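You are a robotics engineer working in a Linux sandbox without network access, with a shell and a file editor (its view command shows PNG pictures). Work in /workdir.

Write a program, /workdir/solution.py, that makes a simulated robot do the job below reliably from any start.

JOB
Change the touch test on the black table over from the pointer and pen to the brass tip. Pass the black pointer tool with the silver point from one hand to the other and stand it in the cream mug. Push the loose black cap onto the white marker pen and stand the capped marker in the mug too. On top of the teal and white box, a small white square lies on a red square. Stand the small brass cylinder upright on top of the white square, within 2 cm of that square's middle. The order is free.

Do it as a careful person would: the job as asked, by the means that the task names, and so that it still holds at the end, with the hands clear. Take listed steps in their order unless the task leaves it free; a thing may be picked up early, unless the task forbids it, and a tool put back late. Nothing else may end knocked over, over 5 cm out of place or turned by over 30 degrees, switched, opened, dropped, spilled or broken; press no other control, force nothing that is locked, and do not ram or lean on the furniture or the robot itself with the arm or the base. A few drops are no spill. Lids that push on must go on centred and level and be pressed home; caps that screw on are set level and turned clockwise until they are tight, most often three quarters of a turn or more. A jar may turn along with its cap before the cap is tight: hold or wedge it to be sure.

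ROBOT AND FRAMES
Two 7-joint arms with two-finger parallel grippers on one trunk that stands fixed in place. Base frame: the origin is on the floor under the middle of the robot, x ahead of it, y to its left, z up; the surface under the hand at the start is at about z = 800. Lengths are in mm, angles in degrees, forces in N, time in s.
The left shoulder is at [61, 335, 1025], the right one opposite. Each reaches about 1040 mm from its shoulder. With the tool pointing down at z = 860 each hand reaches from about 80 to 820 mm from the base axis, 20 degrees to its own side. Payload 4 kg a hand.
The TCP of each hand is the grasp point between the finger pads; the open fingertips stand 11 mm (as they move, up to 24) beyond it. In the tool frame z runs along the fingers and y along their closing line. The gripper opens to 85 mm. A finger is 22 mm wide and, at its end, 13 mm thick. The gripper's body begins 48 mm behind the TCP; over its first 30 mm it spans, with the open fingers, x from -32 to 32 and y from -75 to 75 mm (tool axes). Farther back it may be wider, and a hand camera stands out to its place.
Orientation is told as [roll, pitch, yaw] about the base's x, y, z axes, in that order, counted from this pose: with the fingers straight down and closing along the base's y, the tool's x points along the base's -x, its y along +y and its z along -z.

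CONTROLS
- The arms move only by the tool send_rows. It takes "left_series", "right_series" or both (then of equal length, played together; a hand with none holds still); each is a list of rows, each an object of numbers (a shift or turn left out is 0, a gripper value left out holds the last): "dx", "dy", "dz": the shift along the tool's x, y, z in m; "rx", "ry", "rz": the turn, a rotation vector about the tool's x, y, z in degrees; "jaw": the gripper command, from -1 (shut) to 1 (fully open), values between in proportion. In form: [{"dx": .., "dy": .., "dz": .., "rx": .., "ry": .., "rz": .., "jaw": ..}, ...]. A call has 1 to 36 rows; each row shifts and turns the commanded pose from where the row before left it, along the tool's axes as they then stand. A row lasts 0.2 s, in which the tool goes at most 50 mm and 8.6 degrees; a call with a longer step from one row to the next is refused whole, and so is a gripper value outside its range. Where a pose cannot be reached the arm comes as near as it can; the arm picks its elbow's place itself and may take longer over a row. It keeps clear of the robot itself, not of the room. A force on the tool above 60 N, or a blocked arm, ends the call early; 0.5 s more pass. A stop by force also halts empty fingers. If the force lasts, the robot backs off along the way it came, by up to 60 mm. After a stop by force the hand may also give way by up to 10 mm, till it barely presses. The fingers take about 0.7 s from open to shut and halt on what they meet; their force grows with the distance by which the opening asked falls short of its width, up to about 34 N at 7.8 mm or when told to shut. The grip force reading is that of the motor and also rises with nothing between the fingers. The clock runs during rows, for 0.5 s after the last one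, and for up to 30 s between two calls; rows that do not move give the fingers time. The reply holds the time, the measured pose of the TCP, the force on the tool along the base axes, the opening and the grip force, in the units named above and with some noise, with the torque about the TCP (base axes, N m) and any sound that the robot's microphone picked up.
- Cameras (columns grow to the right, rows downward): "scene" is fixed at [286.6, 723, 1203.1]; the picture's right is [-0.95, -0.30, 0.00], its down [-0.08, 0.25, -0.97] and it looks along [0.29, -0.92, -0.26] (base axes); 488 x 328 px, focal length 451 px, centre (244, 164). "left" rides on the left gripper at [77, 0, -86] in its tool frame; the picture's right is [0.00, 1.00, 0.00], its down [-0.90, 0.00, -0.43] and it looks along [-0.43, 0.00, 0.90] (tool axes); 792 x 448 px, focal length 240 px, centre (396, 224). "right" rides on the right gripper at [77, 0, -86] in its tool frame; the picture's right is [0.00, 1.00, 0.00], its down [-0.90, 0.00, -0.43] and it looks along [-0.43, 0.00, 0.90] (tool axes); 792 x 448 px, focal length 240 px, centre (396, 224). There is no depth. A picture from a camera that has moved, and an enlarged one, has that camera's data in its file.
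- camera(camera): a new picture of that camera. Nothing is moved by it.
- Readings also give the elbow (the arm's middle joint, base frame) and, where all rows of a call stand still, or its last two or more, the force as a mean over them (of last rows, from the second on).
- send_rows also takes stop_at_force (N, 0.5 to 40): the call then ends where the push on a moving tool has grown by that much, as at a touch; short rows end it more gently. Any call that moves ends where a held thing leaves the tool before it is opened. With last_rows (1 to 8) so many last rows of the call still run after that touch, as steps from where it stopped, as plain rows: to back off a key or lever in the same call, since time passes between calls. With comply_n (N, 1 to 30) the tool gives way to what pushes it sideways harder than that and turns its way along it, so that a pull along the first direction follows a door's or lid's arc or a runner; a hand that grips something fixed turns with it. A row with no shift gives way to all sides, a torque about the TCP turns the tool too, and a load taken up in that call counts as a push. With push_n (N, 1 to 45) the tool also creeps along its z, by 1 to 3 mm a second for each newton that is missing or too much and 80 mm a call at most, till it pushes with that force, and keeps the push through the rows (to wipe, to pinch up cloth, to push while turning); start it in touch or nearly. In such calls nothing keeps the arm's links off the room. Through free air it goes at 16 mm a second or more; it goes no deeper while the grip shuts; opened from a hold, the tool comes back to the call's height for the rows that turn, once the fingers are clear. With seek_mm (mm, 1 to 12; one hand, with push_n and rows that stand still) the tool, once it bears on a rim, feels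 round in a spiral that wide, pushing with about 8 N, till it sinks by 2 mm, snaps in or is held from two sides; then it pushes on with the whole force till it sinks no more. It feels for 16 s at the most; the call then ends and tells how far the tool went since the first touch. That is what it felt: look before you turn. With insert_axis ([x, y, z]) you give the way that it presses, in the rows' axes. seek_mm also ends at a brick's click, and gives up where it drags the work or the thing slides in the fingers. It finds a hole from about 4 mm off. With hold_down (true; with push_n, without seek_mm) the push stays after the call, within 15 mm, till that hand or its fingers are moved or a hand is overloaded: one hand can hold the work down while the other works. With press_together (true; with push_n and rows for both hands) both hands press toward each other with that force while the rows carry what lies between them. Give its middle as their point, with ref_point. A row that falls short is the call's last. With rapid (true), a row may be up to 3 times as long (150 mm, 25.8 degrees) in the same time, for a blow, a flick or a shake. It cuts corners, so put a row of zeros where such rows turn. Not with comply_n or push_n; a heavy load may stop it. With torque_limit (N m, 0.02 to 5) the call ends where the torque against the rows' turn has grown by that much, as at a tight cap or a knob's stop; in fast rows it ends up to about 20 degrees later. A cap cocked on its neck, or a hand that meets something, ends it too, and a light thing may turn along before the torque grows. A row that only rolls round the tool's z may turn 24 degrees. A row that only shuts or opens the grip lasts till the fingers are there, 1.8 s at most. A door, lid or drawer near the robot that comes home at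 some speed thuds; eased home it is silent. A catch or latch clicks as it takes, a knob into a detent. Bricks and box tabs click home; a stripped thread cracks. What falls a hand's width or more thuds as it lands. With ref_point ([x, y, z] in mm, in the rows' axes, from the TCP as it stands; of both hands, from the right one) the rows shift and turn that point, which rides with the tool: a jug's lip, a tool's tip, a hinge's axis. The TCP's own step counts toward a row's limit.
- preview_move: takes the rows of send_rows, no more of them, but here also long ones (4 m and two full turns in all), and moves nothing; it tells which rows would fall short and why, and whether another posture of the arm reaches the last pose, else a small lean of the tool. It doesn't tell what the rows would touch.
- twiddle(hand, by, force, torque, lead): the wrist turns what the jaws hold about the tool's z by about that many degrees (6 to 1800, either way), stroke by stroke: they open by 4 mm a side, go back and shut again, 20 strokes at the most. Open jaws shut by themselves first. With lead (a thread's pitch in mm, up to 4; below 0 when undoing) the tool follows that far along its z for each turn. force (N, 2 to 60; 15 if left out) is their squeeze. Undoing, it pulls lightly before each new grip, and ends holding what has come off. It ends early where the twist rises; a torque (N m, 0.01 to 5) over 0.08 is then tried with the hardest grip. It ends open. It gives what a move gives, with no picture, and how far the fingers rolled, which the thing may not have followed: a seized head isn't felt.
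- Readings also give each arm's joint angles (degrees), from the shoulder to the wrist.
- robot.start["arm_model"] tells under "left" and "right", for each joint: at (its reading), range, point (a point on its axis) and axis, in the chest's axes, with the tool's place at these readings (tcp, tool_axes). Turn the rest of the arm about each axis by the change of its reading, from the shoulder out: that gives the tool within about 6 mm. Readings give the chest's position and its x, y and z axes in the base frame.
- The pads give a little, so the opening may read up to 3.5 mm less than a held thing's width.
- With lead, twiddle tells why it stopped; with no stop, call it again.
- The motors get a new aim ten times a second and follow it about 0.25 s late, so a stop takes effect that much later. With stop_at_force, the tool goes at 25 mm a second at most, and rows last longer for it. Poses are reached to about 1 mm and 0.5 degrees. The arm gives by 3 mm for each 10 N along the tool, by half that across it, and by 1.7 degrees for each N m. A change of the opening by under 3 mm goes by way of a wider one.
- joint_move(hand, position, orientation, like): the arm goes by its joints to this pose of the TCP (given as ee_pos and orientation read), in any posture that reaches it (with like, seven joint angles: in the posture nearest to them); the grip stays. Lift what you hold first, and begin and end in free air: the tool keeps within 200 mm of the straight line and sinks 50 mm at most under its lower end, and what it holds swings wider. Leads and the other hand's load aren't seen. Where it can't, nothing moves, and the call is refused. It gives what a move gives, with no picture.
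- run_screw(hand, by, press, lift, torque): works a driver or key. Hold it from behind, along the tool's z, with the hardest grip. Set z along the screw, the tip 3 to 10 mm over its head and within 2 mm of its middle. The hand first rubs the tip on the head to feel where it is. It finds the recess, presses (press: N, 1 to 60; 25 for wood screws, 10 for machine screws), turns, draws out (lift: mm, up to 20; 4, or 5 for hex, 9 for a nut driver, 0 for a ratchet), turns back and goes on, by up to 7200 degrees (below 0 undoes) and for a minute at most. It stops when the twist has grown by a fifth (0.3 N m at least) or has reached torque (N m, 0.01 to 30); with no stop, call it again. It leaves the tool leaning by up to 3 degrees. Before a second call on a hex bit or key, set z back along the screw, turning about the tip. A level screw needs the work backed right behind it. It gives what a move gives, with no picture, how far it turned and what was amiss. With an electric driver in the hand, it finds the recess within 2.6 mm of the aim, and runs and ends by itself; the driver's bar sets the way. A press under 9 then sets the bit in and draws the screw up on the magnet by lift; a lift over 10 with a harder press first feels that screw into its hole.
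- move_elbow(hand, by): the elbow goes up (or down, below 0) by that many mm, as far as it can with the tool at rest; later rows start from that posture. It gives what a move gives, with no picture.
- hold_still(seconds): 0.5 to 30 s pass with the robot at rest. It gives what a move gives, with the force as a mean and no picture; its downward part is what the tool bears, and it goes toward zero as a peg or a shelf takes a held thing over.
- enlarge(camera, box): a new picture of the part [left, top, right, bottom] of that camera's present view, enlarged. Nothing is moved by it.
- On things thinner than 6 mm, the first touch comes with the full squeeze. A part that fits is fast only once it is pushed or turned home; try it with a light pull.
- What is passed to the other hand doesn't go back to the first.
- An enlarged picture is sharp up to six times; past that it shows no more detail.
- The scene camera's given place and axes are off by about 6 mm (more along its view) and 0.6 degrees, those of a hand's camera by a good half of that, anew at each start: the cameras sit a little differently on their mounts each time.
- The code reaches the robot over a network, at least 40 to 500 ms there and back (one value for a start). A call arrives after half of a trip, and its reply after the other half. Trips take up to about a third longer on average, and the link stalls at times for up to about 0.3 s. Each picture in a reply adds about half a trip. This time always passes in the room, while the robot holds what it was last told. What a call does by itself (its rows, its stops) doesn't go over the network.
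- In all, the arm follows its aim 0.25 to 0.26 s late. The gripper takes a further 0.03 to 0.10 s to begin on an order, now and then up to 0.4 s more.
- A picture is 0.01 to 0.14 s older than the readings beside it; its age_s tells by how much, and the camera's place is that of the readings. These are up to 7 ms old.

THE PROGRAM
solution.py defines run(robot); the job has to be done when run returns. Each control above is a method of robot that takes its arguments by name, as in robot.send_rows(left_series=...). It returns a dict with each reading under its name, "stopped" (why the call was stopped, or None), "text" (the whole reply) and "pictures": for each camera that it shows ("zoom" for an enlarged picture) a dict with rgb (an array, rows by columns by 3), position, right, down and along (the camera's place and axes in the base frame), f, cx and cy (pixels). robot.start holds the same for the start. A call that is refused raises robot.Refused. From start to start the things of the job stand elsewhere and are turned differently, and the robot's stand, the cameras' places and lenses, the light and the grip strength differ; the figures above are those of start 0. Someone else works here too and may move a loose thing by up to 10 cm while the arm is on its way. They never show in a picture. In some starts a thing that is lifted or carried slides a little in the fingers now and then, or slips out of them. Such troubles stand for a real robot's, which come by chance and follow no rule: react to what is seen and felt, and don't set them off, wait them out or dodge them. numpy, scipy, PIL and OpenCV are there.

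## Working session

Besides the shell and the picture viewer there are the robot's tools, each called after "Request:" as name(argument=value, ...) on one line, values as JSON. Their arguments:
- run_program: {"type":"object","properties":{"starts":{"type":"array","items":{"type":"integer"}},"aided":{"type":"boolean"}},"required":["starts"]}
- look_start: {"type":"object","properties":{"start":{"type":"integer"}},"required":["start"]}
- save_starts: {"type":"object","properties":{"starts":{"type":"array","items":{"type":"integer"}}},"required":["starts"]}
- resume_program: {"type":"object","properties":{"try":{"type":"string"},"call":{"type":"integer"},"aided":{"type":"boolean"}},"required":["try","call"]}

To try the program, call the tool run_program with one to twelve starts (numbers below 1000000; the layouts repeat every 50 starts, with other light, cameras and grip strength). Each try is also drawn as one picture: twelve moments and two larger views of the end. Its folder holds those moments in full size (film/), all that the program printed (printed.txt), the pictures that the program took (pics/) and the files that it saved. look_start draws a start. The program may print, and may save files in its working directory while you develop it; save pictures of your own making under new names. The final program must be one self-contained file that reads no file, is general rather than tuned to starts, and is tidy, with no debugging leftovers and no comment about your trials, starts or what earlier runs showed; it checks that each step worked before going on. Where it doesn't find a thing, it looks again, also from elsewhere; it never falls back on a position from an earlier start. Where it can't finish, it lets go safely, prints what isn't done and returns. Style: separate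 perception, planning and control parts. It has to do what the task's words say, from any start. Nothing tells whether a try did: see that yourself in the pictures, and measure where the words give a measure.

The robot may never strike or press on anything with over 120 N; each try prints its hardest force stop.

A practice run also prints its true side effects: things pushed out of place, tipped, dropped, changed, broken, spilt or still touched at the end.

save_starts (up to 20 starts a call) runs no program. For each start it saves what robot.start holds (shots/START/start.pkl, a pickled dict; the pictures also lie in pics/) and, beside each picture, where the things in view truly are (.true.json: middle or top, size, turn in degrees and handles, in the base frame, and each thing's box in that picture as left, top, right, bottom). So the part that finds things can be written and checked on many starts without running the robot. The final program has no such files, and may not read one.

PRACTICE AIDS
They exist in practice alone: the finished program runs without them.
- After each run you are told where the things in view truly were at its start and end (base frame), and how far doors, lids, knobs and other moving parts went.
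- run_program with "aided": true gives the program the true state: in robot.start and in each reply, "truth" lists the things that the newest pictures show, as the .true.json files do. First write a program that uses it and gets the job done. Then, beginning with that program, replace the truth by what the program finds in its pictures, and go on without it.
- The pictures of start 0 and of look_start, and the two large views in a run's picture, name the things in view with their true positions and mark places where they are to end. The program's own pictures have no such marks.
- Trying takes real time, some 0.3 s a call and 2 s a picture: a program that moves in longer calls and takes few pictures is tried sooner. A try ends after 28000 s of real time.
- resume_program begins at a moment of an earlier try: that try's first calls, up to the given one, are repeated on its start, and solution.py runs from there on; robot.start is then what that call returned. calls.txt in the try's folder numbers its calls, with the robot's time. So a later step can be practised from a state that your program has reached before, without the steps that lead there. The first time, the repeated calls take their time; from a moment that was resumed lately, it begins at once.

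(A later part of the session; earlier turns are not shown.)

```bash
cd /workdir; cat parts/32_plans.py
```

```text
# --- ways through free air -------------------------------------------------------------

HOME = {hand: tool_pose((465, 300 * SIDE[hand], 950), 15, -30 * SIDE[hand], -30 * SIDE[hand]) for hand in HANDS}
ASIDE = {hand: tool_pose((350, 470 * SIDE[hand], 1020), 15, 10 * SIDE[hand], 0) for hand in HANDS}


def glide(hand, waypoints, step=35.0, turn_step=8.0):
    """Closely spaced poses through the waypoints, along which lean and twist change evenly."""
    poses = [waypoints[0]]
    for ends in map(np.array, zip(waypoints, waypoints[1:])):
        state = np.column_stack([ends[:, :3, 3], swing(ends[:, :3, 2]), twist_of(hand, ends)])
        change = state[1] - state[0]
        turning = np.linalg.norm(change[3:6]) + abs(change[6])
        count = int(max(np.linalg.norm(change[:3]) / step, turning / turn_step)) + 1
        states = state[0] + np.linspace(0, 1, count + 1)[1:, None] * change
        poses.extend(make_pose(states[:, :3], rotation(states[:, 3:6]) @ rotation(states[:, 6:] * Z) @ WORKING_AXES))
    return np.array(poses)


def routes(hand, start, goal, spheres, solids):
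    """Lists of waypoints that lead clear from start to goal, the best first."""
    def raised(pose, z):
        return shifted(pose, max(z - pose[2, 3], 0) * Z)

    options = [[start, goal]]
    for z in (930, 990, 1050, 1110):
        up, over = raised(start, z), raised(goal, z)
        options += [[start, up, over, goal], [start, up, raised(HOME[hand], z), over, goal],
                    [start, up, make_pose(over[:3, 3], up[:3, :3]), over, goal],
                    [start, up, make_pose(up[:3, 3], over[:3, :3]), over, goal]]
    costs = []
    for waypoints in options:
        poses = glide(hand, waypoints, 15.0, 4.0)
        gaps = np.minimum(clearance(poses, spheres, solids, hand), table_gap(poses, spheres) + 5)
        gaps = gaps + max(1 - gaps[0], 0) * (distance_between(poses, start) < 40)
        awkward = np.minimum(strain(hand, poses, slack=1.08), 20).max()
        costs.append(len(poses) / 80 + crowding(gaps.min(), 30) + crowding(gaps, 40).mean() + awkward / 4)
    return [options[k] for k in np.argsort(costs) if np.isfinite(costs[k])]


# --- choosing where a hand goes --------------------------------------------------------

@dataclass
class Plan:
    """A hand pauses at hover and then works at tool; grip is that of a thing which it is to take."""
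    hand: str
    cost: float
    hover: np.ndarray
    tool: np.ndarray
    opening: float = None
    grip: np.ndarray = None
    partner: "Plan" = None


def best_first(costs, further, batch=200, most=6000):
    """(index, cost) in about rising order; the further, dearer cost is worked out batch by batch."""
    order = np.argsort(costs)[:min(np.isfinite(costs).sum(), most)]
    waiting = []
    for start in range(0, len(order), batch):
        indices = order[start:start + batch]
        waiting = sorted(waiting + [w for w in zip(costs[indices] + further(indices), indices) if np.isfinite(w[0])])
        while waiting and waiting[0][0] < costs[indices[-1]] + 0.4 * (1 + start / batch):
            yield waiting.pop(0)[::-1]
    yield from (w[::-1] for w in waiting)


def backed_off(tools, distance):
    """Tool poses drawn back halfway between their own axis and straight up."""
    return shifted(tools, distance * unit(Z - tools[..., :3, 2]))


def rolls_of(shape):
    return np.arange(0, 360, 90 if shape is POINTER else 15)


def grasps(shape, stations, slants, favourite, sides=(0, 180)):
    """Tool poses in a thing's frame with their costs.

    The pads meet the axis at a station, a depth behind the fingertips; the tool is slanted
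    against the axis, and its camera is toward the back end (side 0) or the front end (180).
    """
    station, slant, depth, side, roll = grid(stations, slants, (-2, 0, 2, 4, 6.5, 9, 12), sides, rolls_of(shape))
    overlap = depth * np.sin(np.radians(slant)) + 11 * np.abs(np.cos(np.radians(slant)))
    frames = (turn(Z, roll) @ make_pose(np.outer(station, Z)) @ turn(Y, slant) @ turn(Z, side)
              @ make_pose(np.outer(depth - fingertip(2 * shape.radius), Z)))
    costs = ((station - favourite[0]) / 25) ** 2 + ((slant - favourite[1]) / 45) ** 2 + (12 - depth) / 12
    firm = overlap > (1.5 if shape is POINTER else 3.5)
    return frames[firm], (costs + np.maximum(6.5 - overlap, 0) / 4)[firm]


def from_either_end(shape, choices):
    frames, costs = choices
    return np.concatenate([frames, shape.reversal @ frames]), np.tile(costs, 2)


END_SLANTS = (30, 40, 50, 60)
ANY_SLANTS = np.arange(20, 161, 10)
POINTER_FRONT = grasps(POINTER, (48, 56), ANY_SLANTS[2:-2], (56, 95))
POINTER_BUTT = grasps(POINTER, (12,), END_SLANTS, (12, 45))
MARKER_MIDDLE = grasps(MARKER, (30, 45, 58), (60, 75, 90, 105), (55, 85), sides=(180,))
CAP_END = grasps(CAP, (10,), (15, 25, 35, 45, 55), (10, 35))
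CAPPED_END = from_either_end(CAPPED, grasps(CAPPED, (16,), END_SLANTS, (16, 45)))
BRASS_TOP = grasps(BRASS, (15,), END_SLANTS, (15, 42))
ANYHOW = {POINTER: grasps(POINTER, (14, 28, 42, 56), ANY_SLANTS, (42, 90)),
          MARKER: grasps(MARKER, (20, 50, 80), ANY_SLANTS, (55, 90)),
          CAPPED: grasps(CAPPED, (40, 71, 102), ANY_SLANTS, (71, 90)),
          CAP: grasps(CAP, (12, 21, 30), ANY_SLANTS, (15, 75)),
          BRASS: grasps(BRASS, (12, 20, 28), ANY_SLANTS, (20, 90))}
REGRASP_COST = 2.5


def pick_plans(scene, hand, now, shape, choices):
    """Ways to pick up a resting thing. Closing askew, the fingers turn and roll a lying thing into line."""
    pose, width = scene.poses[shape], 2 * shape.radius
    frames, costs = choices
    askew = abs(pose[2, 2]) < 0.5
    usable = np.flatnonzero(table_gap(pose @ frames, hand_spheres(width)) > 1.5)
    index, skew, roll, spare = grid(usable, np.arange(-48, 49, 12) if askew else (0,),
                                    (-16, -8, 0, 8, 16) if askew and shape is POINTER else (0,), (6, 12))
    frames, costs = frames[index.astype(int)], costs[index.astype(int)]
    openings = 2 * (shape.radius + spare + 11 * np.abs(np.sin(np.radians(skew)))) / np.cos(np.radians(skew))
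    openings = np.minimum(4 * np.ceil(openings / 4), FULL_OPENING)
    tools = turned_about(pose @ turn(Z, roll) @ frames, along(pose @ frames, fingertip(width) - 8), np.outer(skew, Z))
    hovers = backed_off(tools, 70)
    costs = (costs + (skew / 30) ** 2 + 0.4 * (spare < 10) + 12 * tools[:, 2, 1] ** 2 + distance_between(hovers, now) / 1500
             + np.maximum(strain(hand, tools), strain(hand, hovers)))
    for opening in np.unique(openings):
        group = (openings == opening) & np.isfinite(costs)
        costs[group] += crowding(table_gap(tools[group], hand_spheres(opening)) - 1.5, 2.0) / 3
    solids, itself = scene.solids(without=shape), thing_solids(shape, pose, margin=1.0)

    def further(indices):
        extra = np.zeros(len(indices))
        for opening in np.unique(openings[indices]):
            group = openings[indices] == opening
            way = np.stack([backed_off(tools[indices[group]], distance) for distance in (0, 20, 45, 70)])
            spheres = hand_spheres(opening)
            extra[group] = (crowding(clearance(way, spheres, solids, hand).min(0))
                            + crowding(clearance(way[:2], spheres, itself).min(0), 3.0))
        return extra

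    for k, cost in best_first(costs, further):
        yield Plan(hand, cost, hovers[k], tools[k], openings[k], inverse(frames[k]))


def put_plans(scene, hand, now, load, goals, costs, rise):
    """Ways to lower a held thing by rise to one of the goal poses and to draw the hand back."""
    width = 2 * load.shape.radius
    loaded, opened = hand_spheres(width, load), hand_spheres(width + 16)
    tools = goals @ inverse(load.grip)
    short = np.maximum(-table_gap(tools, hand_spheres(width)), 0)
    tools = shifted(tools, np.outer(short, Z))
    hovers = shifted(tools, rise * Z)
    costs = (costs + np.maximum(strain(hand, tools), strain(hand, hovers)) + distance_between(hovers, now) / 500
             + np.where(short < 15, short / 3, np.inf))
    solids = scene.solids()

    def further(indices):
        down = np.stack([shifted(tools[indices], z * Z) for z in np.linspace(10, rise, 2 + int(rise / 30))])
        back = np.stack([backed_off(tools[indices], distance) for distance in (0, 60)])
        return (crowding(clearance(down, loaded, solids, hand).min(0), 10.0)
                + crowding(clearance(back, opened, solids, hand).min(0)))

    for k, cost in best_first(costs, further, batch=120):
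        yield Plan(hand, cost, hovers[k], tools[k], width + 16)


def upright_goals(shape, front_down, feet, leans):
    """Poses that stand a thing on one end at each foot with its lean, at all yaws."""
    index, yaw = grid(range(len(feet)), np.arange(0, 360, 10))
    index = index.astype(int)
    goals = make_pose(feet[index], rotation(leans[index])) @ turn(Z, yaw) @ standing(shape.length).pose
    return (goals if front_down else goals @ shape.reversal), index


def fit_to_stand(hand, shape, choices, foot):
    """The grasps, each with the least strain of standing the thing at foot added to its cost."""
    frames, costs = choices
    goals = make_pose(foot) @ turn(Z, np.arange(0, 360, 15)) @ standing(shape.length).pose
    upended = np.where(frames[:, 2:3, 2:3] > 0, frames, shape.reversal @ frames)
    camera_low = upended[:, 2, 0] > 0
    return frames, costs + strain(hand, goals @ upended[:, None]).min(1) + 0.7 * camera_low


def square_goals(scene):
    goals, index = upright_goals(BRASS, True, scene.poses[WHITE_SQUARE][None, :3, 3], np.zeros((1, 3)))
    return goals, np.zeros(len(index))


def mug_goals(scene, load, avoided=()):
    """Poses in the mug that lean toward its wall, away from the spots where the thing was stopped."""
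    side, offset, lean = grid(np.arange(0, 360, 30), (4, 10, 16, 22), (0, 4, 8))
    feet = along(scene.poses[MUG], MUG_DEPTH) + heading(side) * offset[:, None]
    leans = np.cross(Z, heading(side)) * lean[:, None]
    costs = (8 - lean) / 20 + sum(2 * (np.linalg.norm((feet - spot)[:, :2], axis=1) < 12) for spot in avoided)
    fits = offset + MUG_DEPTH * np.tan(np.radians(lean)) + load.shape.radius < MUG_BORE - 4
    goals, index = upright_goals(load.shape, load.grip[2, 2] > 0, feet[fits], leans[fits])
    return goals, costs[fits][index]


def room_round(scene, points):
    """How far it is from points on the table to whatever stands there."""
    column = np.array([(0, 0, 15, 0), (0, 0, 60, 0)], float)
    return clearance(make_pose(points), column, scene.solids(), far=200.0)


def table_goals(scene, taker, load, choices):
    """Poses on free parts of the table from which a hand can take the thing up again in a chosen way."""
    shape, (frames, prices) = load.shape, choices
    x, y, yaw = grid((440, 500, 560, 620, 680), np.arange(-300, 121, 60), np.arange(0, 360, 15))
    places = make_pose(np.column_stack([x, y, np.full(len(x), TABLE_Z)])) @ turn(Z, yaw)
    room = 2 * crowding(room_round(scene, places[:, :3, 3]) - shape.length / 2, 70)
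    goals, costs = [], []
    for rest in shape.rests:
        tools = shifted(rest.pose, TABLE_Z * Z) @ frames
        level = (table_gap(tools, hand_spheres(2 * shape.radius)) > 1.5) & (np.abs(tools[:, 2, 1]) < 0.1)
        few = np.flatnonzero(level)[np.argsort(prices[level])[:12]]
        again = np.min(strain(taker, (places @ rest.pose)[:, None] @ frames[few]) + prices[few], 1, initial=5.0)
        for roll, pitch in itertools.product(rolls_of(shape), (0, -18, 18)) if rest.period else [(0, 0)]:
            on_one_end = turned_about(rest.pose, along(rest.pose, shape.length * (pitch < 0)), -pitch * Y)
            goals.append(places @ on_one_end @ turn(Z, roll))
            costs.append(again + room + abs(pitch) / 6)
    return np.concatenate(goals), np.concatenate(costs)


def meeting_tools(scene, holder):
    """Tool poses low over a free part of the table between the arms, with their costs."""
    x, y = grid((420, 470, 520), np.arange(-150, 101, 50))
    spots = np.column_stack([x, y, np.full(len(x), TABLE_Z)])
    prices = np.abs(x - 470) / 300 + np.abs(y) / 200 + 2 * np.maximum(1 - room_round(scene, spots) / 130, 0)
    spot, height, tilt, azimuth, twist = grid(np.argsort(prices)[:2], (110, 170), np.arange(15, 91, 15),
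                                              np.arange(-120, 121, 20), np.arange(-135, 136, 15))
    spot = spot.astype(int)
    tools = tool_pose(spots[spot] + np.outer(height, Z), tilt, azimuth, twist)
    costs = strain(holder, tools) + (height - 110) / 150 + 3 * np.maximum(tools[:, 2, 1] ** 2 - 0.5, 0)
    best = np.argsort(costs)[:2500]
    return tools[best], costs[best]


def meeting_plans(scene, holder, load, choices, backs, opening, brought=None):
    """Ways for the other hand, open that wide or bringing a load, to meet a held thing in the air.

    The choices are its tool poses in the thing's frame, and backs the shifts from them to its hover.
    """
    partner, (frames, prices) = OTHER[holder], choices
    width, spheres = 2 * load.shape.radius, hand_spheres(opening)
    near, off = load.grip @ frames, load.grip @ shifted(frames, backs)
    in_the_way = hand_solids(np.eye(4), width + 16) + hand_solids(make_pose(-30 * Z), width + 16)
    prices = prices + crowding(clearance(np.stack([near, (near + off) / 2, off]), spheres, in_the_way).min(0))
    kept = np.argsort(prices)[:min(np.isfinite(prices).sum(), 32)]

    tools, own = meeting_tools(scene, holder)
    meets = tools[:, None] @ near[kept]
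    apart = (along(tools, -WRIST_TO_TCP)[:, None, 1] - along(meets, -WRIST_TO_TCP)[..., 1]) * SIDE[holder]
    costs = (own[:, None] + prices[kept] + strain(partner, meets) + crowding(apart - 150, 280)).ravel()
    solids = scene.solids()

    def poses_of(indices):
        tool, choice = tools[indices // len(kept)], kept[indices % len(kept)]
        return tool, tool @ near[choice], tool @ off[choice]

    def further(indices):
        tool, meet, hover = poses_of(indices)
        extra = strain(partner, hover) / 2 + strain(holder, tool @ make_pose(-70 * Z)) / 2
        for hand, poses, body in ((holder, tool, hand_spheres(width, load)), (partner, meet, spheres),
                                  (partner, hover, hand_spheres(opening, brought))):
            extra += crowding(np.minimum(clearance(poses, body, solids, hand), table_gap(poses, body)) - 10, 30)
        return extra

    for k, cost in best_first(costs, further, batch=120):
        tool, meet, hover = poses_of(k)
        yield Plan(holder, cost, tool, tool, partner=Plan(partner, cost, hover, meet, opening, inverse(meet) @ tool @ load.grip))


def handover_plans(scene, giver, load):
    frames, costs = fit_to_stand(OTHER[giver], POINTER, POINTER_BUTT, along(scene.poses[MUG], MUG_DEPTH))
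    return meeting_plans(scene, giver, load, (frames, costs), -60 * frames[:, :3, 2], 2 * POINTER.radius + 22)


CAP_STANDOFF, PEEK_DEPTH = 38.0, 32.0


def seated(roll):
    """The cap's pose on the marker."""
    return make_pose(CAPPED.length * Z) @ turn(Z, roll) @ turn(X, 180)


def peek_shift(tools, axis):
    """From where the cap is home to ahead of the nib and aside; PEEK_DEPTH farther in, both cameras see both things."""
    return CAP_STANDOFF * axis - 35 * unit(tools[..., :3, 0] - (tools[..., :3, 0] @ axis)[..., None] * axis)


def capping_plans(scene, holder, marker, cap):
    frames = seated(rolls_of(CAP)) @ inverse(cap.grip)
    in_line = np.abs((marker.grip @ frames)[:, 1, 1])    # crossed hands see each other's load from the side
    return meeting_plans(scene, holder, marker, (frames, 3 * in_line ** 2), peek_shift(frames, Z), 2 * CAP.radius, cap)


def look_plans(hand, now, point, spheres, solids, screens, facing=None, used=(), slant=75):
    """Poses from which the hand's camera sees a point past the screens.

    It should look along facing (either way), if that is given, not from an eye used before,
    and not much more than slant from straight down.
    """
    tilt, azimuth, twist, distance = grid(np.arange(5, 80, 12.5), np.arange(-180, 180, 20),
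                                          np.arange(-90, 91, 30), (220, 300, 400))
    tools = tool_pose(np.zeros(3), tilt, azimuth, twist)
    sights = tools[:, :3, :3] @ SIGHT
    eyes = point - distance[:, None] * sights
    tools = shifted(tools, eyes - tools[:, :3, :3] @ CAMERA_PLACE)
    costs = (strain(hand, tools) + distance / 300 + distance_between(tools, now) / 700
             + crowding(table_gap(tools, spheres) - 30, 40) + (np.maximum(angle_between(-Z, sights) - slant, 0) / 12) ** 2)
    if facing is not None:
        costs += 3 * (1 - np.abs(sights @ facing))
    for eye in used:
        costs += 3 * np.maximum(1 - angle_between(-sights, eye - point) / 50, 0)

    def further(indices):
        reaches = np.arange(40, 380, 12)
        beads = np.array([(*(CAMERA_PLACE + reach * SIGHT), 8.0) for reach in reaches])
        hidden = [clearance(tools[k][None], beads[reaches < distance[k] - 50], screens)[0] < 0 for k in indices]
        return crowding(clearance(tools[indices], spheres, solids, hand, 60.0) - 15, 40) + 3.0 * np.array(hidden)

    for k, cost in best_first(costs, further, batch=80):
        yield Plan(hand, cost, tools[k], tools[k])
```

```bash
cd /workdir; cat parts/50_skills.py
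```

```text
# --- skills: moving about, keeping track of things, picking, putting and meeting ------

WORK_AREA = (280, 1020, -480, 300)
TABLE_AREA = (220, 1030, -700, 400)
BOX_AREA = (500, 900, 50, 450)
SURVEY = [{"left": tool_pose((400, 170, 1040), 0, 0, -90), "right": tool_pose((400, -200, 1040), 0, 0, 90)},
          {"left": tool_pose((420, 110, 1020), 20, -20, 0), "right": tool_pose((420, -220, 1020), 20, 10, 0)},
          {"left": tool_pose((600, 40, 1020), 35, -25, -10), "right": tool_pose((620, -230, 1020), 35, 10, 0)}]
LEAST_SCORE = {POINTER: 0.28, MARKER: 0.28, CAPPED: 0.28, CAP: 0.30, BRASS: 0.32, MUG: 0.36,
               BOX: 0.45, WHITE_SQUARE: 0.34}
EXPECTED_BONUS = DOUBT = 0.08
LEAST_HELD_SCORE = 0.15
GIVE = 0.7    # mm that a hand steps aside for each newton that pushes it sideways
LOOSE_THINGS = (MUG, MARKER, CAPPED, POINTER, BRASS, CAP)


def outline_points(shape, pose):
    return np.vstack([apply(pose, shape.points), along(pose, shape.length)])


def spots_over(area, counts):
    """Middles of the cells into which an area of the table is cut."""
    x, y = grid(*[np.linspace(low, high, 2 * count + 1)[1::2] for low, high, count in zip(area[::2], area[1::2], counts)])
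    return np.column_stack([x, y, np.full(len(x), TABLE_Z)])


class Skills:
    """Steps that join perception, planning and control; each raises Trouble if it does not work."""

    def __init__(self, robot):
        self.arms = Arms(robot)
        self.eyes = Eyes(self.arms)
        self.scene = Scene()
        self.placed = set()
        self.first_hand = {}

    # Moving about

    def body(self, hand, opening=None):
        return hand_spheres(max(self.arms.opening(hand), opening or 0.0), self.scene.loads.get(hand))

    def arm_solids(self, hand):
        return arm_solids(hand, self.arms.tool(hand), self.arms.opening(hand), self.scene.loads.get(hand),
                          self.arms.elbow(hand))

    def route(self, hand, goal, others, onward=(), opening=None):
        """Waypoints that lead past the other solids to a goal from which the hand can go onward, or None."""
        ways = routes(hand, self.arms.tool(hand), goal, self.body(hand, opening), self.scene.solids() + others)
        return next((way[1:] for way in ways[:3] if self.arms.can_follow(hand, [*way[1:], *onward])), None)

    def follow(self, hand, waypoints, opening=None):
        loaded = hand in self.scene.loads
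        self.arms.move(hand, waypoints, None if loaded else opening, step=30.0 if loaded else 45.0)
        self.check_holds()

    def travel(self, hand, goal, onward=(), opening=None):
        """Take a hand to a goal; returns whether there was a way."""
        waypoints = self.route(hand, goal, self.arm_solids(OTHER[hand]), onward, opening)
        if waypoints:
            self.follow(hand, waypoints, opening)
        return bool(waypoints)

    def go_home(self, hand, home=HOME):
        for rise in (0, 60, 120, 0, 60):
            goal = shifted(home[hand], rise * Z)
            if distance_between(self.arms.tool(hand), goal) < 30 or self.travel(hand, goal):
                return
            self.arms.feel(hand, backed_off(self.arms.tool(hand), 35), 10.0)
        raise Trouble(f"the {hand} hand finds no way back")

    def room_for(self, plan, tool):
        """The gap between a hand at work on a plan and the other arm with its hand at tool."""
        other = OTHER[plan.hand]
        solids = arm_solids(other, tool, self.arms.opening(other), self.scene.loads.get(other))
        return clearance(np.array([plan.hover, plan.tool]), self.body(plan.hand, plan.opening), solids, plan.hand, 100.0).min()

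    def make_way(self, plan):
        other = OTHER[plan.hand]
        self.go_home(other, HOME if self.room_for(plan, HOME[other]) > 70 else ASIDE)

    def first_that(self, works, plans, most=8):
        """The first plan for which works is true; plans much like one that has failed are passed over."""
        failed = []
        for plan in plans:
            if all(other.hand != plan.hand or distance_between(other.tool, plan.tool) > 25 for other in failed):
                if works(plan):
                    return plan
                failed.append(plan)
                if len(failed) == most:
                    break
        raise Trouble("no way was found to get there")

    def approach(self, plan):
        """Take a hand to a plan's hover, with the other hand out of its way; returns whether there was a way."""
        hand, opening = plan.hand, None if plan.hand in self.scene.loads else plan.opening
        if self.room_for(plan, self.arms.tool(OTHER[hand])) > 25 and self.travel(hand, plan.hover, [plan.tool], opening):
            return True
        self.make_way(plan)
        return self.travel(hand, plan.hover, [plan.tool], opening)

    def back_off(self, hand, distance=60.0):
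        self.arms.move(hand, [backed_off(self.arms.tool(hand), distance)], step=20.0)

    def note_losses(self):
        """Forget loads that are no longer between the fingers; returns their shapes."""
        lost = []
        for hand, load in list(self.scene.loads.items()):
            if self.arms.opening(hand) < 2 * load.shape.radius - 5.5 or "left the tool" in str(self.arms.reply.get("stopped")):
                self.arms.wait()
            if self.arms.opening(hand) < 3:
                del self.scene.loads[hand]
                pose = self.arms.just_passed(hand) @ load.grip
                self.scene.last_seen[load.shape] = shifted(pose, (TABLE_Z - load.shape.middle(pose)[2]) * Z)
                lost.append(load.shape)
        return lost

    def check_holds(self):
        for shape in self.note_losses():
            raise Trouble(f"the {shape.name} slipped out of the fingers")

    def grips(self, hand, shape):
        return -4.5 < self.arms.opening(hand) - 2 * shape.radius < 4

    # Keeping track of things

    def survey(self):
        """Views of the whole table, with which the cameras are calibrated."""
        views = [self.eyes.view(hand, self.arms.robot.start["pictures"][hand]) for hand in HANDS]
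        for poses in SURVEY:
            if self.arms.send({hand: self.arms.path(hand, [poses[hand]], 45.0) for hand in HANDS}):
                break
            views += [self.eyes.wide(hand) for hand in HANDS]
        self.eyes.mount_errors = calibrate(views)
        return views

    def is_explained(self, shape, fit, views):
        """Whether something else that is known accounts for a find."""
        middle = shape.middle(fit[0])
        for other, pose in self.scene.poses.items():
            if shape is MUG and other in LOOSE_THINGS:
                continue
            if other is not shape and any(solid.distance(middle) < 0 for solid in self.scene.solids_of(other)):
                if other in self.placed or other not in LOOSE_THINGS:
                    return True
                if fit_resting(other, pose, views, 3.0, 1.0)[1] - LEAST_SCORE[other] > fit[1] - LEAST_SCORE[shape] - 0.1:
                    return True
        return False

    def candidates(self, shape, views, area):
        """Fits (pose, score) of a thing on whatever it may rest on."""
        poses = self.scene.poses
        if shape is BOX:
            return [(pose @ turn(Z, 180 * (pose[0, 0] < 0)), score) for pose, score in search(BOX, views, area, count=3)]
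        if shape is WHITE_SQUARE:
            return search(shape, views, area, poses[BOX][2, 3], 3)
        found = search(shape, views, area)
        for support, reach in ((BOX, (-111, 111, -165, 165)), (WHITE_SQUARE, (-15, 15, -15, 15))):
            if shape in self.scene.last_seen and support in poses:
                found += search(shape, views, np.repeat(poses[support][:2, 3], 2) + reach, poses[support][2, 3], 2)
        found = sorted((fit for fit in found if fit[1] > LEAST_SCORE[shape] - DOUBT), key=lambda fit: -fit[1])
        return list(itertools.islice((fit for fit in found if not self.is_explained(shape, fit, views)), 3))

    def second_look(self, shape, fit, views):
        """A doubtful find, judged anew with an enlargement if a camera is still in place."""
        pose, score = fit
        wides = [view for view in views_of(shape, pose, views) if self.eyes.is_current(view)]
        if score > LEAST_SCORE[shape] + 2 * DOUBT or not wides:
            return fit
        return fit_resting(shape, pose, views + self.eyes.close(wides[0], outline_points(shape, pose)), reach=3.0)

    def recognise(self, shape, views, area):
        """Look for a resting thing where it was and within an area; returns whether it was found."""
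        scene = self.scene
        pose, score, before = None, 0.0, scene.poses.get(shape, scene.last_seen.get(shape))
        if shape in scene.poses:
            pose, score = fit_resting(shape, before, views)
            pose, score = pose if score > LEAST_SCORE[shape] else before, score + EXPECTED_BONUS
        for fit in self.candidates(shape, views, area):
            if fit[1] > score:
                pose, score = best_fit([(pose, score), self.second_look(shape, fit, views)])
        if score < LEAST_SCORE[shape]:
            return False
        moved = shape not in scene.poses or distance_between(pose, before) > 10
        if pose is not before:
            pose = fit_resting(shape, pose, views, reach=1.5, finest=0.3)[0]
        scene.poses[shape] = way_round(shape, pose, before) if shape in (BRASS, CAP) else pose
        scene.last_seen.pop(shape, None)
        if shape is MUG and moved:
            scene.handle = handle_bearing(scene.poses[MUG], views)
            for inside in self.placed & {POINTER, CAPPED}:
                scene.poses[inside] = shifted(scene.poses[inside], (pose - before)[:3, 3])
        return True

    def look(self, hand, shape, pose):
        wide = self.eyes.wide(hand)
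        return [wide] + self.eyes.close(wide, outline_points(shape, pose))

    def watch(self, hand, point, keep_from=(), **wishes):
        """Take a hand to where its camera sees a point."""
        screens = self.scene.solids() + list(keep_from)
        solids = screens + self.arm_solids(OTHER[hand])
        opening = None if hand in self.scene.loads else FULL_OPENING
        plans = look_plans(hand, self.arms.tool(hand), point, self.body(hand, opening), solids,
                           screens if keep_from else solids, **wishes)
        self.first_that(lambda plan: self.travel(hand, plan.tool, opening=opening), plans)

    def peer_at(self, point, **wishes):
        """Have the best placed hand look at a point, with the other one out of the way; returns that hand."""
        hand = min(HANDS, key=lambda h: np.linalg.norm(point - SHOULDER[h]) + 400 * (h in self.scene.loads))
        self.go_home(OTHER[hand])
        self.watch(hand, point, **wishes)
        return hand

    def find(self, shape):
        """Look for a thing whose place is not known: round where it was last, then all over the table."""
        if shape in self.scene.poses:
            return
        spots = spots_over(BOX_AREA, (1, 2)) if shape in (BOX, WHITE_SQUARE) else spots_over(TABLE_AREA, (3, 4))
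        first = shape.middle(self.scene.last_seen[shape]) if shape in self.scene.last_seen else spots.mean(0)
        ring_round = [first + 110 * heading(angle) for angle in (0, 120, 240)]
        views = []
        for spot in [first, first, *ring_round, *sorted(spots, key=lambda spot: np.linalg.norm(spot - first))]:
            try:
                hand = self.peer_at(spot + 20 * Z, used=[view.eye for view in views[-1:]], slant=20)
            except Trouble:
                self.check_holds()
                continue
            views.append(self.eyes.wide(hand))
            if self.recognise(shape, views[-1:], around(spot, 200)):
                return
        raise Trouble(f"the {shape.name} was not found")

    def confirm(self, shape, views):
        """Make sure that a thing is where these views show it, and follow neighbours that have been moved."""
        scene = self.scene
        middle = shape.middle(scene.poses[shape])
        if not self.recognise(shape, views, around(middle, 40 if shape is WHITE_SQUARE else 120)):
            scene.forget(shape)
            raise Trouble(f"the {shape.name} is no longer where it was")
        for other in LOOSE_THINGS:
            if other is shape or other in self.placed or other not in scene.poses:
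                continue
            pose = scene.poses[other]
            if np.linalg.norm(other.middle(pose) - middle) < 260 and views_of(other, pose, views):
                if fit_resting(other, pose, views, 3.0, 1.0)[1] + EXPECTED_BONUS < LEAST_SCORE[other]:
                    self.recognise(other, views, around(other.middle(pose), 120))

    def measure_grip(self, hand, wides):
        """Measure how a thing sits in a hand, from enlargements of both cameras' views; returns whether it was seen."""
        load = self.scene.loads[hand]
        points = outline_points(load.shape, self.arms.tool(hand) @ load.grip)
        views = [view for wide in wides for view in self.eyes.close(wide, points)]
        grip, score = fit_held(load.shape, load.grip, views, hand) if views else (load.grip, 0.0)
        if score > LEAST_HELD_SCORE:
            load.grip = grip
        return score > LEAST_HELD_SCORE

    # Picking and putting

    def pick(self, shape, planner):
        """Pick a thing up by the first of planner()'s plans that can be carried out; returns the hand."""
        def approach_alone(plan):
            self.set_aside(plan.hand)
            self.make_way(plan)
            return self.approach(plan)

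        for _ in range(4):
            self.find(shape)
            plan, expected = self.first_that(approach_alone, planner()), self.scene.poses[shape]
            self.confirm(shape, self.look(plan.hand, shape, expected))
            if distance_between(self.scene.poses[shape], expected) < 12:
                break
        else:
            raise Trouble(f"the {shape.name} does not stay in one place")
        hand, goal = plan.hand, self.scene.poses[shape] @ inverse(expected) @ plan.tool
        self.arms.move(hand, [backed_off(goal, 45)])
        self.arms.settle(hand, backed_off(goal, 45))
        if self.arms.feel(hand, goal, 5.0) and distance_between(self.arms.tool(hand), goal) > 4:
            self.back_off(hand)
            raise Trouble(f"the fingers met something on their way to the {shape.name}")
        self.arms.settle(hand, goal)
        self.close_on(shape, plan)
        self.arms.move(hand, [shifted(goal, 10 * Z), backed_off(shifted(goal, 10 * Z), 40)])
        self.check_holds()
        return hand

    def close_on(self, shape, plan):
        """Shut the fingers on a resting thing, and feel and see whether they hold it as planned."""
        hand, poses = plan.hand, self.scene.poses
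        self.arms.set_opening(hand, 0.0)
        self.first_hand.setdefault(shape, hand)
        held, slide = self.arms.tool(hand) @ plan.grip, 0.0
        if shape.length > 100:
            slide = slide_along(shape, held, self.eyes.wide(hand), LEAST_SCORE[shape])
        if not self.grips(hand, shape) or abs(slide) > 14:
            poses[shape] = held @ make_pose(slide * Z)
            self.arms.set_opening(hand, plan.opening)
            self.back_off(hand)
            raise Trouble(f"the fingers did not close properly on the {shape.name}")
        del poses[shape]
        self.scene.loads[hand] = Load(shape, plan.grip @ make_pose(slide * Z))

    def lower(self, plan):
        """Lower a load until it touches; returns how far above its planned place it stopped."""
        self.arms.settle(plan.hand, plan.hover)
        self.arms.feel(plan.hand, shifted(plan.tool, -12 * Z), 3.0, gently=20.0)
        self.check_holds()
        return self.arms.tool(plan.hand)[2, 3] - plan.tool[2, 3]

    def let_go(self, plan):
        """Open the fingers a little and draw them back; the thing is taken to stay as it was held."""
        hand = plan.hand
        load = self.scene.loads.pop(hand)
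        self.scene.poses[load.shape] = self.arms.tool(hand) @ load.grip
        self.arms.set_opening(hand, plan.opening)
        self.back_off(hand)

    def lay_down(self, hand, taker, choices):
        """Lay a held thing on a free part of the table, where the taker can pick it up in one of the chosen ways."""
        load = self.scene.loads[hand]
        goals, costs = table_goals(self.scene, taker, load, choices)
        plan = self.first_that(self.approach, put_plans(self.scene, hand, self.arms.tool(hand), load, goals, costs, 35))
        self.lower(plan)
        self.let_go(plan)
        middle = load.shape.middle(self.scene.poses[load.shape])
        self.scene.forget(load.shape)
        self.recognise(load.shape, [self.eyes.wide(hand)], around(middle, 80))

    def set_aside(self, hand):
        if hand in self.scene.loads:
            self.lay_down(hand, hand, ANYHOW[self.scene.loads[hand].shape])

    def ways_to_take(self, shape, hands, wanted, helpers=()):
        """Plans to pick a thing up as wanted, or in any way in order to lay it down for a new grasp."""
        def plans(takers, choices, extra=0.0):
            for hand in takers:
                frames, costs = choices(hand)
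                costs = costs + REGRASP_COST * (hand in self.scene.loads)
                yield pick_plans(self.scene, hand, self.arms.tool(hand), shape, (frames, costs + extra))

        direct = heapq.merge(*plans(hands, wanted), key=lambda plan: plan.cost)
        for plan in direct:
            if plan.cost > REGRASP_COST + 0.5:
                fetching = plans([*hands, *helpers], lambda _: ANYHOW[shape], REGRASP_COST)
                yield from heapq.merge([plan], direct, *fetching, key=lambda plan: plan.cost)
                return
            yield plan
        yield from heapq.merge(*plans([*hands, *helpers], lambda _: ANYHOW[shape], REGRASP_COST), key=lambda plan: plan.cost)

    def take(self, shape, hands, wanted, usable, helpers=()):
        """Have one of these hands hold a thing in a usable way, laying it down for a new grasp if need be.

        wanted(hand) gives the grasps that suit what comes next; helpers may fetch what is out of reach.
        """
        for _ in range(3):
            hand = self.scene.holder(shape) or self.pick(shape, lambda: self.ways_to_take(shape, hands, wanted, helpers))
            if hand in hands and usable(hand, self.scene.loads[hand]):
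                return hand
            hands = [hand] if hand in hands else hands
            self.lay_down(hand, hands[0], wanted(hands[0]))
        raise Trouble(f"no usable grasp of the {shape.name} was found")

    def bring_over(self, hand, target, planner):
        """Carry a load to its hover over a target and have the other hand check both; returns the plan."""
        watcher, load = OTHER[hand], self.scene.loads[hand]
        self.find(target)
        plan, watched_at = self.first_that(self.approach, planner()), None
        for _ in range(4):
            if watched_at is None or distance_between(self.arms.tool(watcher), watched_at) > 10:
                busy = [solid for tool in (plan.hover, plan.tool) for solid in arm_solids(hand, tool, plan.opening)]
                self.watch(watcher, load.shape.middle(plan.hover @ load.grip), busy, facing=plan.tool[:3, 1])
                watched_at = self.arms.tool(watcher)
            wides = [self.eyes.wide(h) for h in HANDS]
            self.measure_grip(hand, wides)
            points = outline_points(target, self.scene.poses[target])
            self.confirm(target, [view for wide in wides for view in self.eyes.close(wide, points, 120.0)] or wides)
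            before = self.arms.tool(hand)
            plan = self.first_that(self.approach, planner())
            if distance_between(plan.hover, before) < 30:
                return plan
        raise Trouble(f"the hand does not come to rest over the {target.name}")

    # Working with both hands

    def meet(self, plans):
        """Bring both hands to their hovers; returns the plan of the hand that is to come closer."""
        def approach_both(plan):
            holder, partner, load = plan.hand, plan.partner, self.scene.loads[plan.hand]
            if clearance(plan.tool[None], self.body(holder), self.arm_solids(partner.hand), holder)[0] < 10:
                self.go_home(partner.hand)
            first = self.route(holder, plan.tool, self.arm_solids(partner.hand), [plan.tool @ make_pose(-70 * Z)])
            waiting = arm_solids(holder, plan.tool, self.arms.opening(holder), load)
            if not (first and self.route(partner.hand, partner.hover, waiting, [partner.tool], partner.opening)):
                return False
            self.follow(holder, first)
            return self.travel(partner.hand, partner.hover, [partner.tool], partner.opening)

        return self.first_that(approach_both, plans).partner

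    def held_pose(self, hand):
        return self.arms.tool(hand) @ self.scene.loads[hand].grip

    def hand_on(self, giver, load):
        """Open the giver's fingers, draw them back and make sure that the other hand has the load."""
        del self.scene.loads[giver]
        self.scene.loads[OTHER[giver]] = load
        self.arms.set_opening(giver, 2 * load.shape.radius + 18)
        self.arms.move(giver, [self.arms.tool(giver) @ make_pose(-70 * Z)])
        self.check_holds()

    def take_over_pointer(self, giver):
        """Close the other hand on the held pointer; returns its load."""
        receiver = OTHER[giver]
        plan = self.meet(handover_plans(self.scene, giver, self.scene.loads[giver]))
        expected = plan.tool @ plan.grip
        self.measure_grip(giver, [self.eyes.wide(hand) for hand in HANDS])
        change = self.held_pose(giver) @ inverse(expected)
        hover, goal = change @ plan.hover, change @ plan.tool
        holding = hand_solids(self.arms.tool(giver), self.arms.opening(giver))
        if clearance(np.array([hover, goal]), hand_spheres(plan.opening), holding).min() < 0:
            raise Trouble("the pointer has slid too far to be taken as planned")
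        self.arms.move(receiver, [hover])
        self.arms.settle(receiver, hover)
        if not self.arms.feel(receiver, goal, 4.0):
            self.arms.settle(receiver, goal)
            self.arms.set_opening(receiver, 0.0)
        if not (self.grips(giver, POINTER) and self.grips(receiver, POINTER)):
            self.arms.set_opening(receiver, plan.opening)
            self.arms.move(receiver, [hover])
            raise Trouble(f"the {receiver} hand did not get hold of the pointer")
        return Load(POINTER, inverse(self.arms.tool(receiver)) @ self.held_pose(giver))

    def aim_cap(self, marker_hand):
        """Line the cap up in front of the nib; returns the cap hand's pose with the cap home."""
        cap_hand, loads, arms = OTHER[marker_hand], self.scene.loads, self.arms
        self.meet(capping_plans(self.scene, marker_hand, loads[marker_hand], loads[cap_hand]))
        for _ in range(4):
            before = arms.tool(cap_hand)
            arms.feel(cap_hand, shifted(before, -PEEK_DEPTH * self.held_pose(marker_hand)[:3, 2]), 4.0)
            self.check_holds()
            wides = [self.eyes.wide(hand) for hand in HANDS]
            measured = [self.measure_grip(hand, wides) for hand in HANDS]
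            marker = self.held_pose(marker_hand)
            seats = marker @ seated(np.arange(0, 360, 0.5)) @ inverse(loads[cap_hand].grip)
            seat = seats[np.argmin(distance_between(seats, before, lever=1000.0))]
            peek, hover = shifted(seat, peek_shift(seat, marker[:3, 2])), shifted(seat, CAP_STANDOFF * marker[:3, 2])
            holding = hand_solids(arms.tool(marker_hand), arms.opening(marker_hand))
            fitting = clearance(np.array([peek, hover, seat]), hand_spheres(2 * CAP.radius), holding).min() > 0
            steady = distance_between(peek, before) < 15
            arms.move(cap_hand, [before] + fitting * ([peek, hover] if steady else [peek]))
            self.check_holds()
            if not (fitting and all(measured)):
                raise Trouble("marker or cap has slid too far in the fingers")
            if steady:
                arms.settle(cap_hand, hover)
                return seat
        raise Trouble("the cap could not be lined up with the marker")

    def press_cap(self, marker_hand):
        """Push the cap home, giving way sideways, and try it with a light pull; returns the cap hand's load."""
        cap_hand, arms = OTHER[marker_hand], self.arms
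        seat, axis = self.aim_cap(marker_hand), self.held_pose(marker_hand)[:3, 2]
        arms.nudge(cap_hand, np.zeros(3))
        unloaded, home = arms.force(cap_hand) - arms.force(marker_hand), seat - arms.tool(marker_hand)

        def reaction():
            return (arms.force(cap_hand) - arms.force(marker_hand) - unloaded) / 2

        def gap():
            return (arms.tool(cap_hand) - arms.tool(marker_hand) - home)[:3, 3] @ axis

        def advance(distance):
            sideways = reaction() - (reaction() @ axis) * axis
            arms.nudge(cap_hand, GIVE * sideways - distance * axis)
            self.check_holds()

        arms.sounds = ""
        arms.feel(cap_hand, shifted(seat, 3 * axis), 6.0)
        fast = False
        if gap() < 25:
            for _ in range(26):
                if reaction() @ axis > 30 or gap() < -12 or "snap" in arms.sounds:
                    break
                advance(3.0)
            trial = 3.0 if "snap" in arms.sounds else 8.0
            for _ in range(14):
                advance(-max(0.6 * reaction() @ axis, 2.0))
                fast = reaction() @ axis < -trial
                if fast:
                    break
        if not fast:
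            arms.move(cap_hand, [shifted(arms.tool(cap_hand), (CAP_STANDOFF - gap()) * axis)], step=10.0)
            raise Trouble("the cap did not go on")
        advance(3.0)
        return Load(CAPPED, self.scene.loads[cap_hand].grip @ inverse(seated(0.0)))
```

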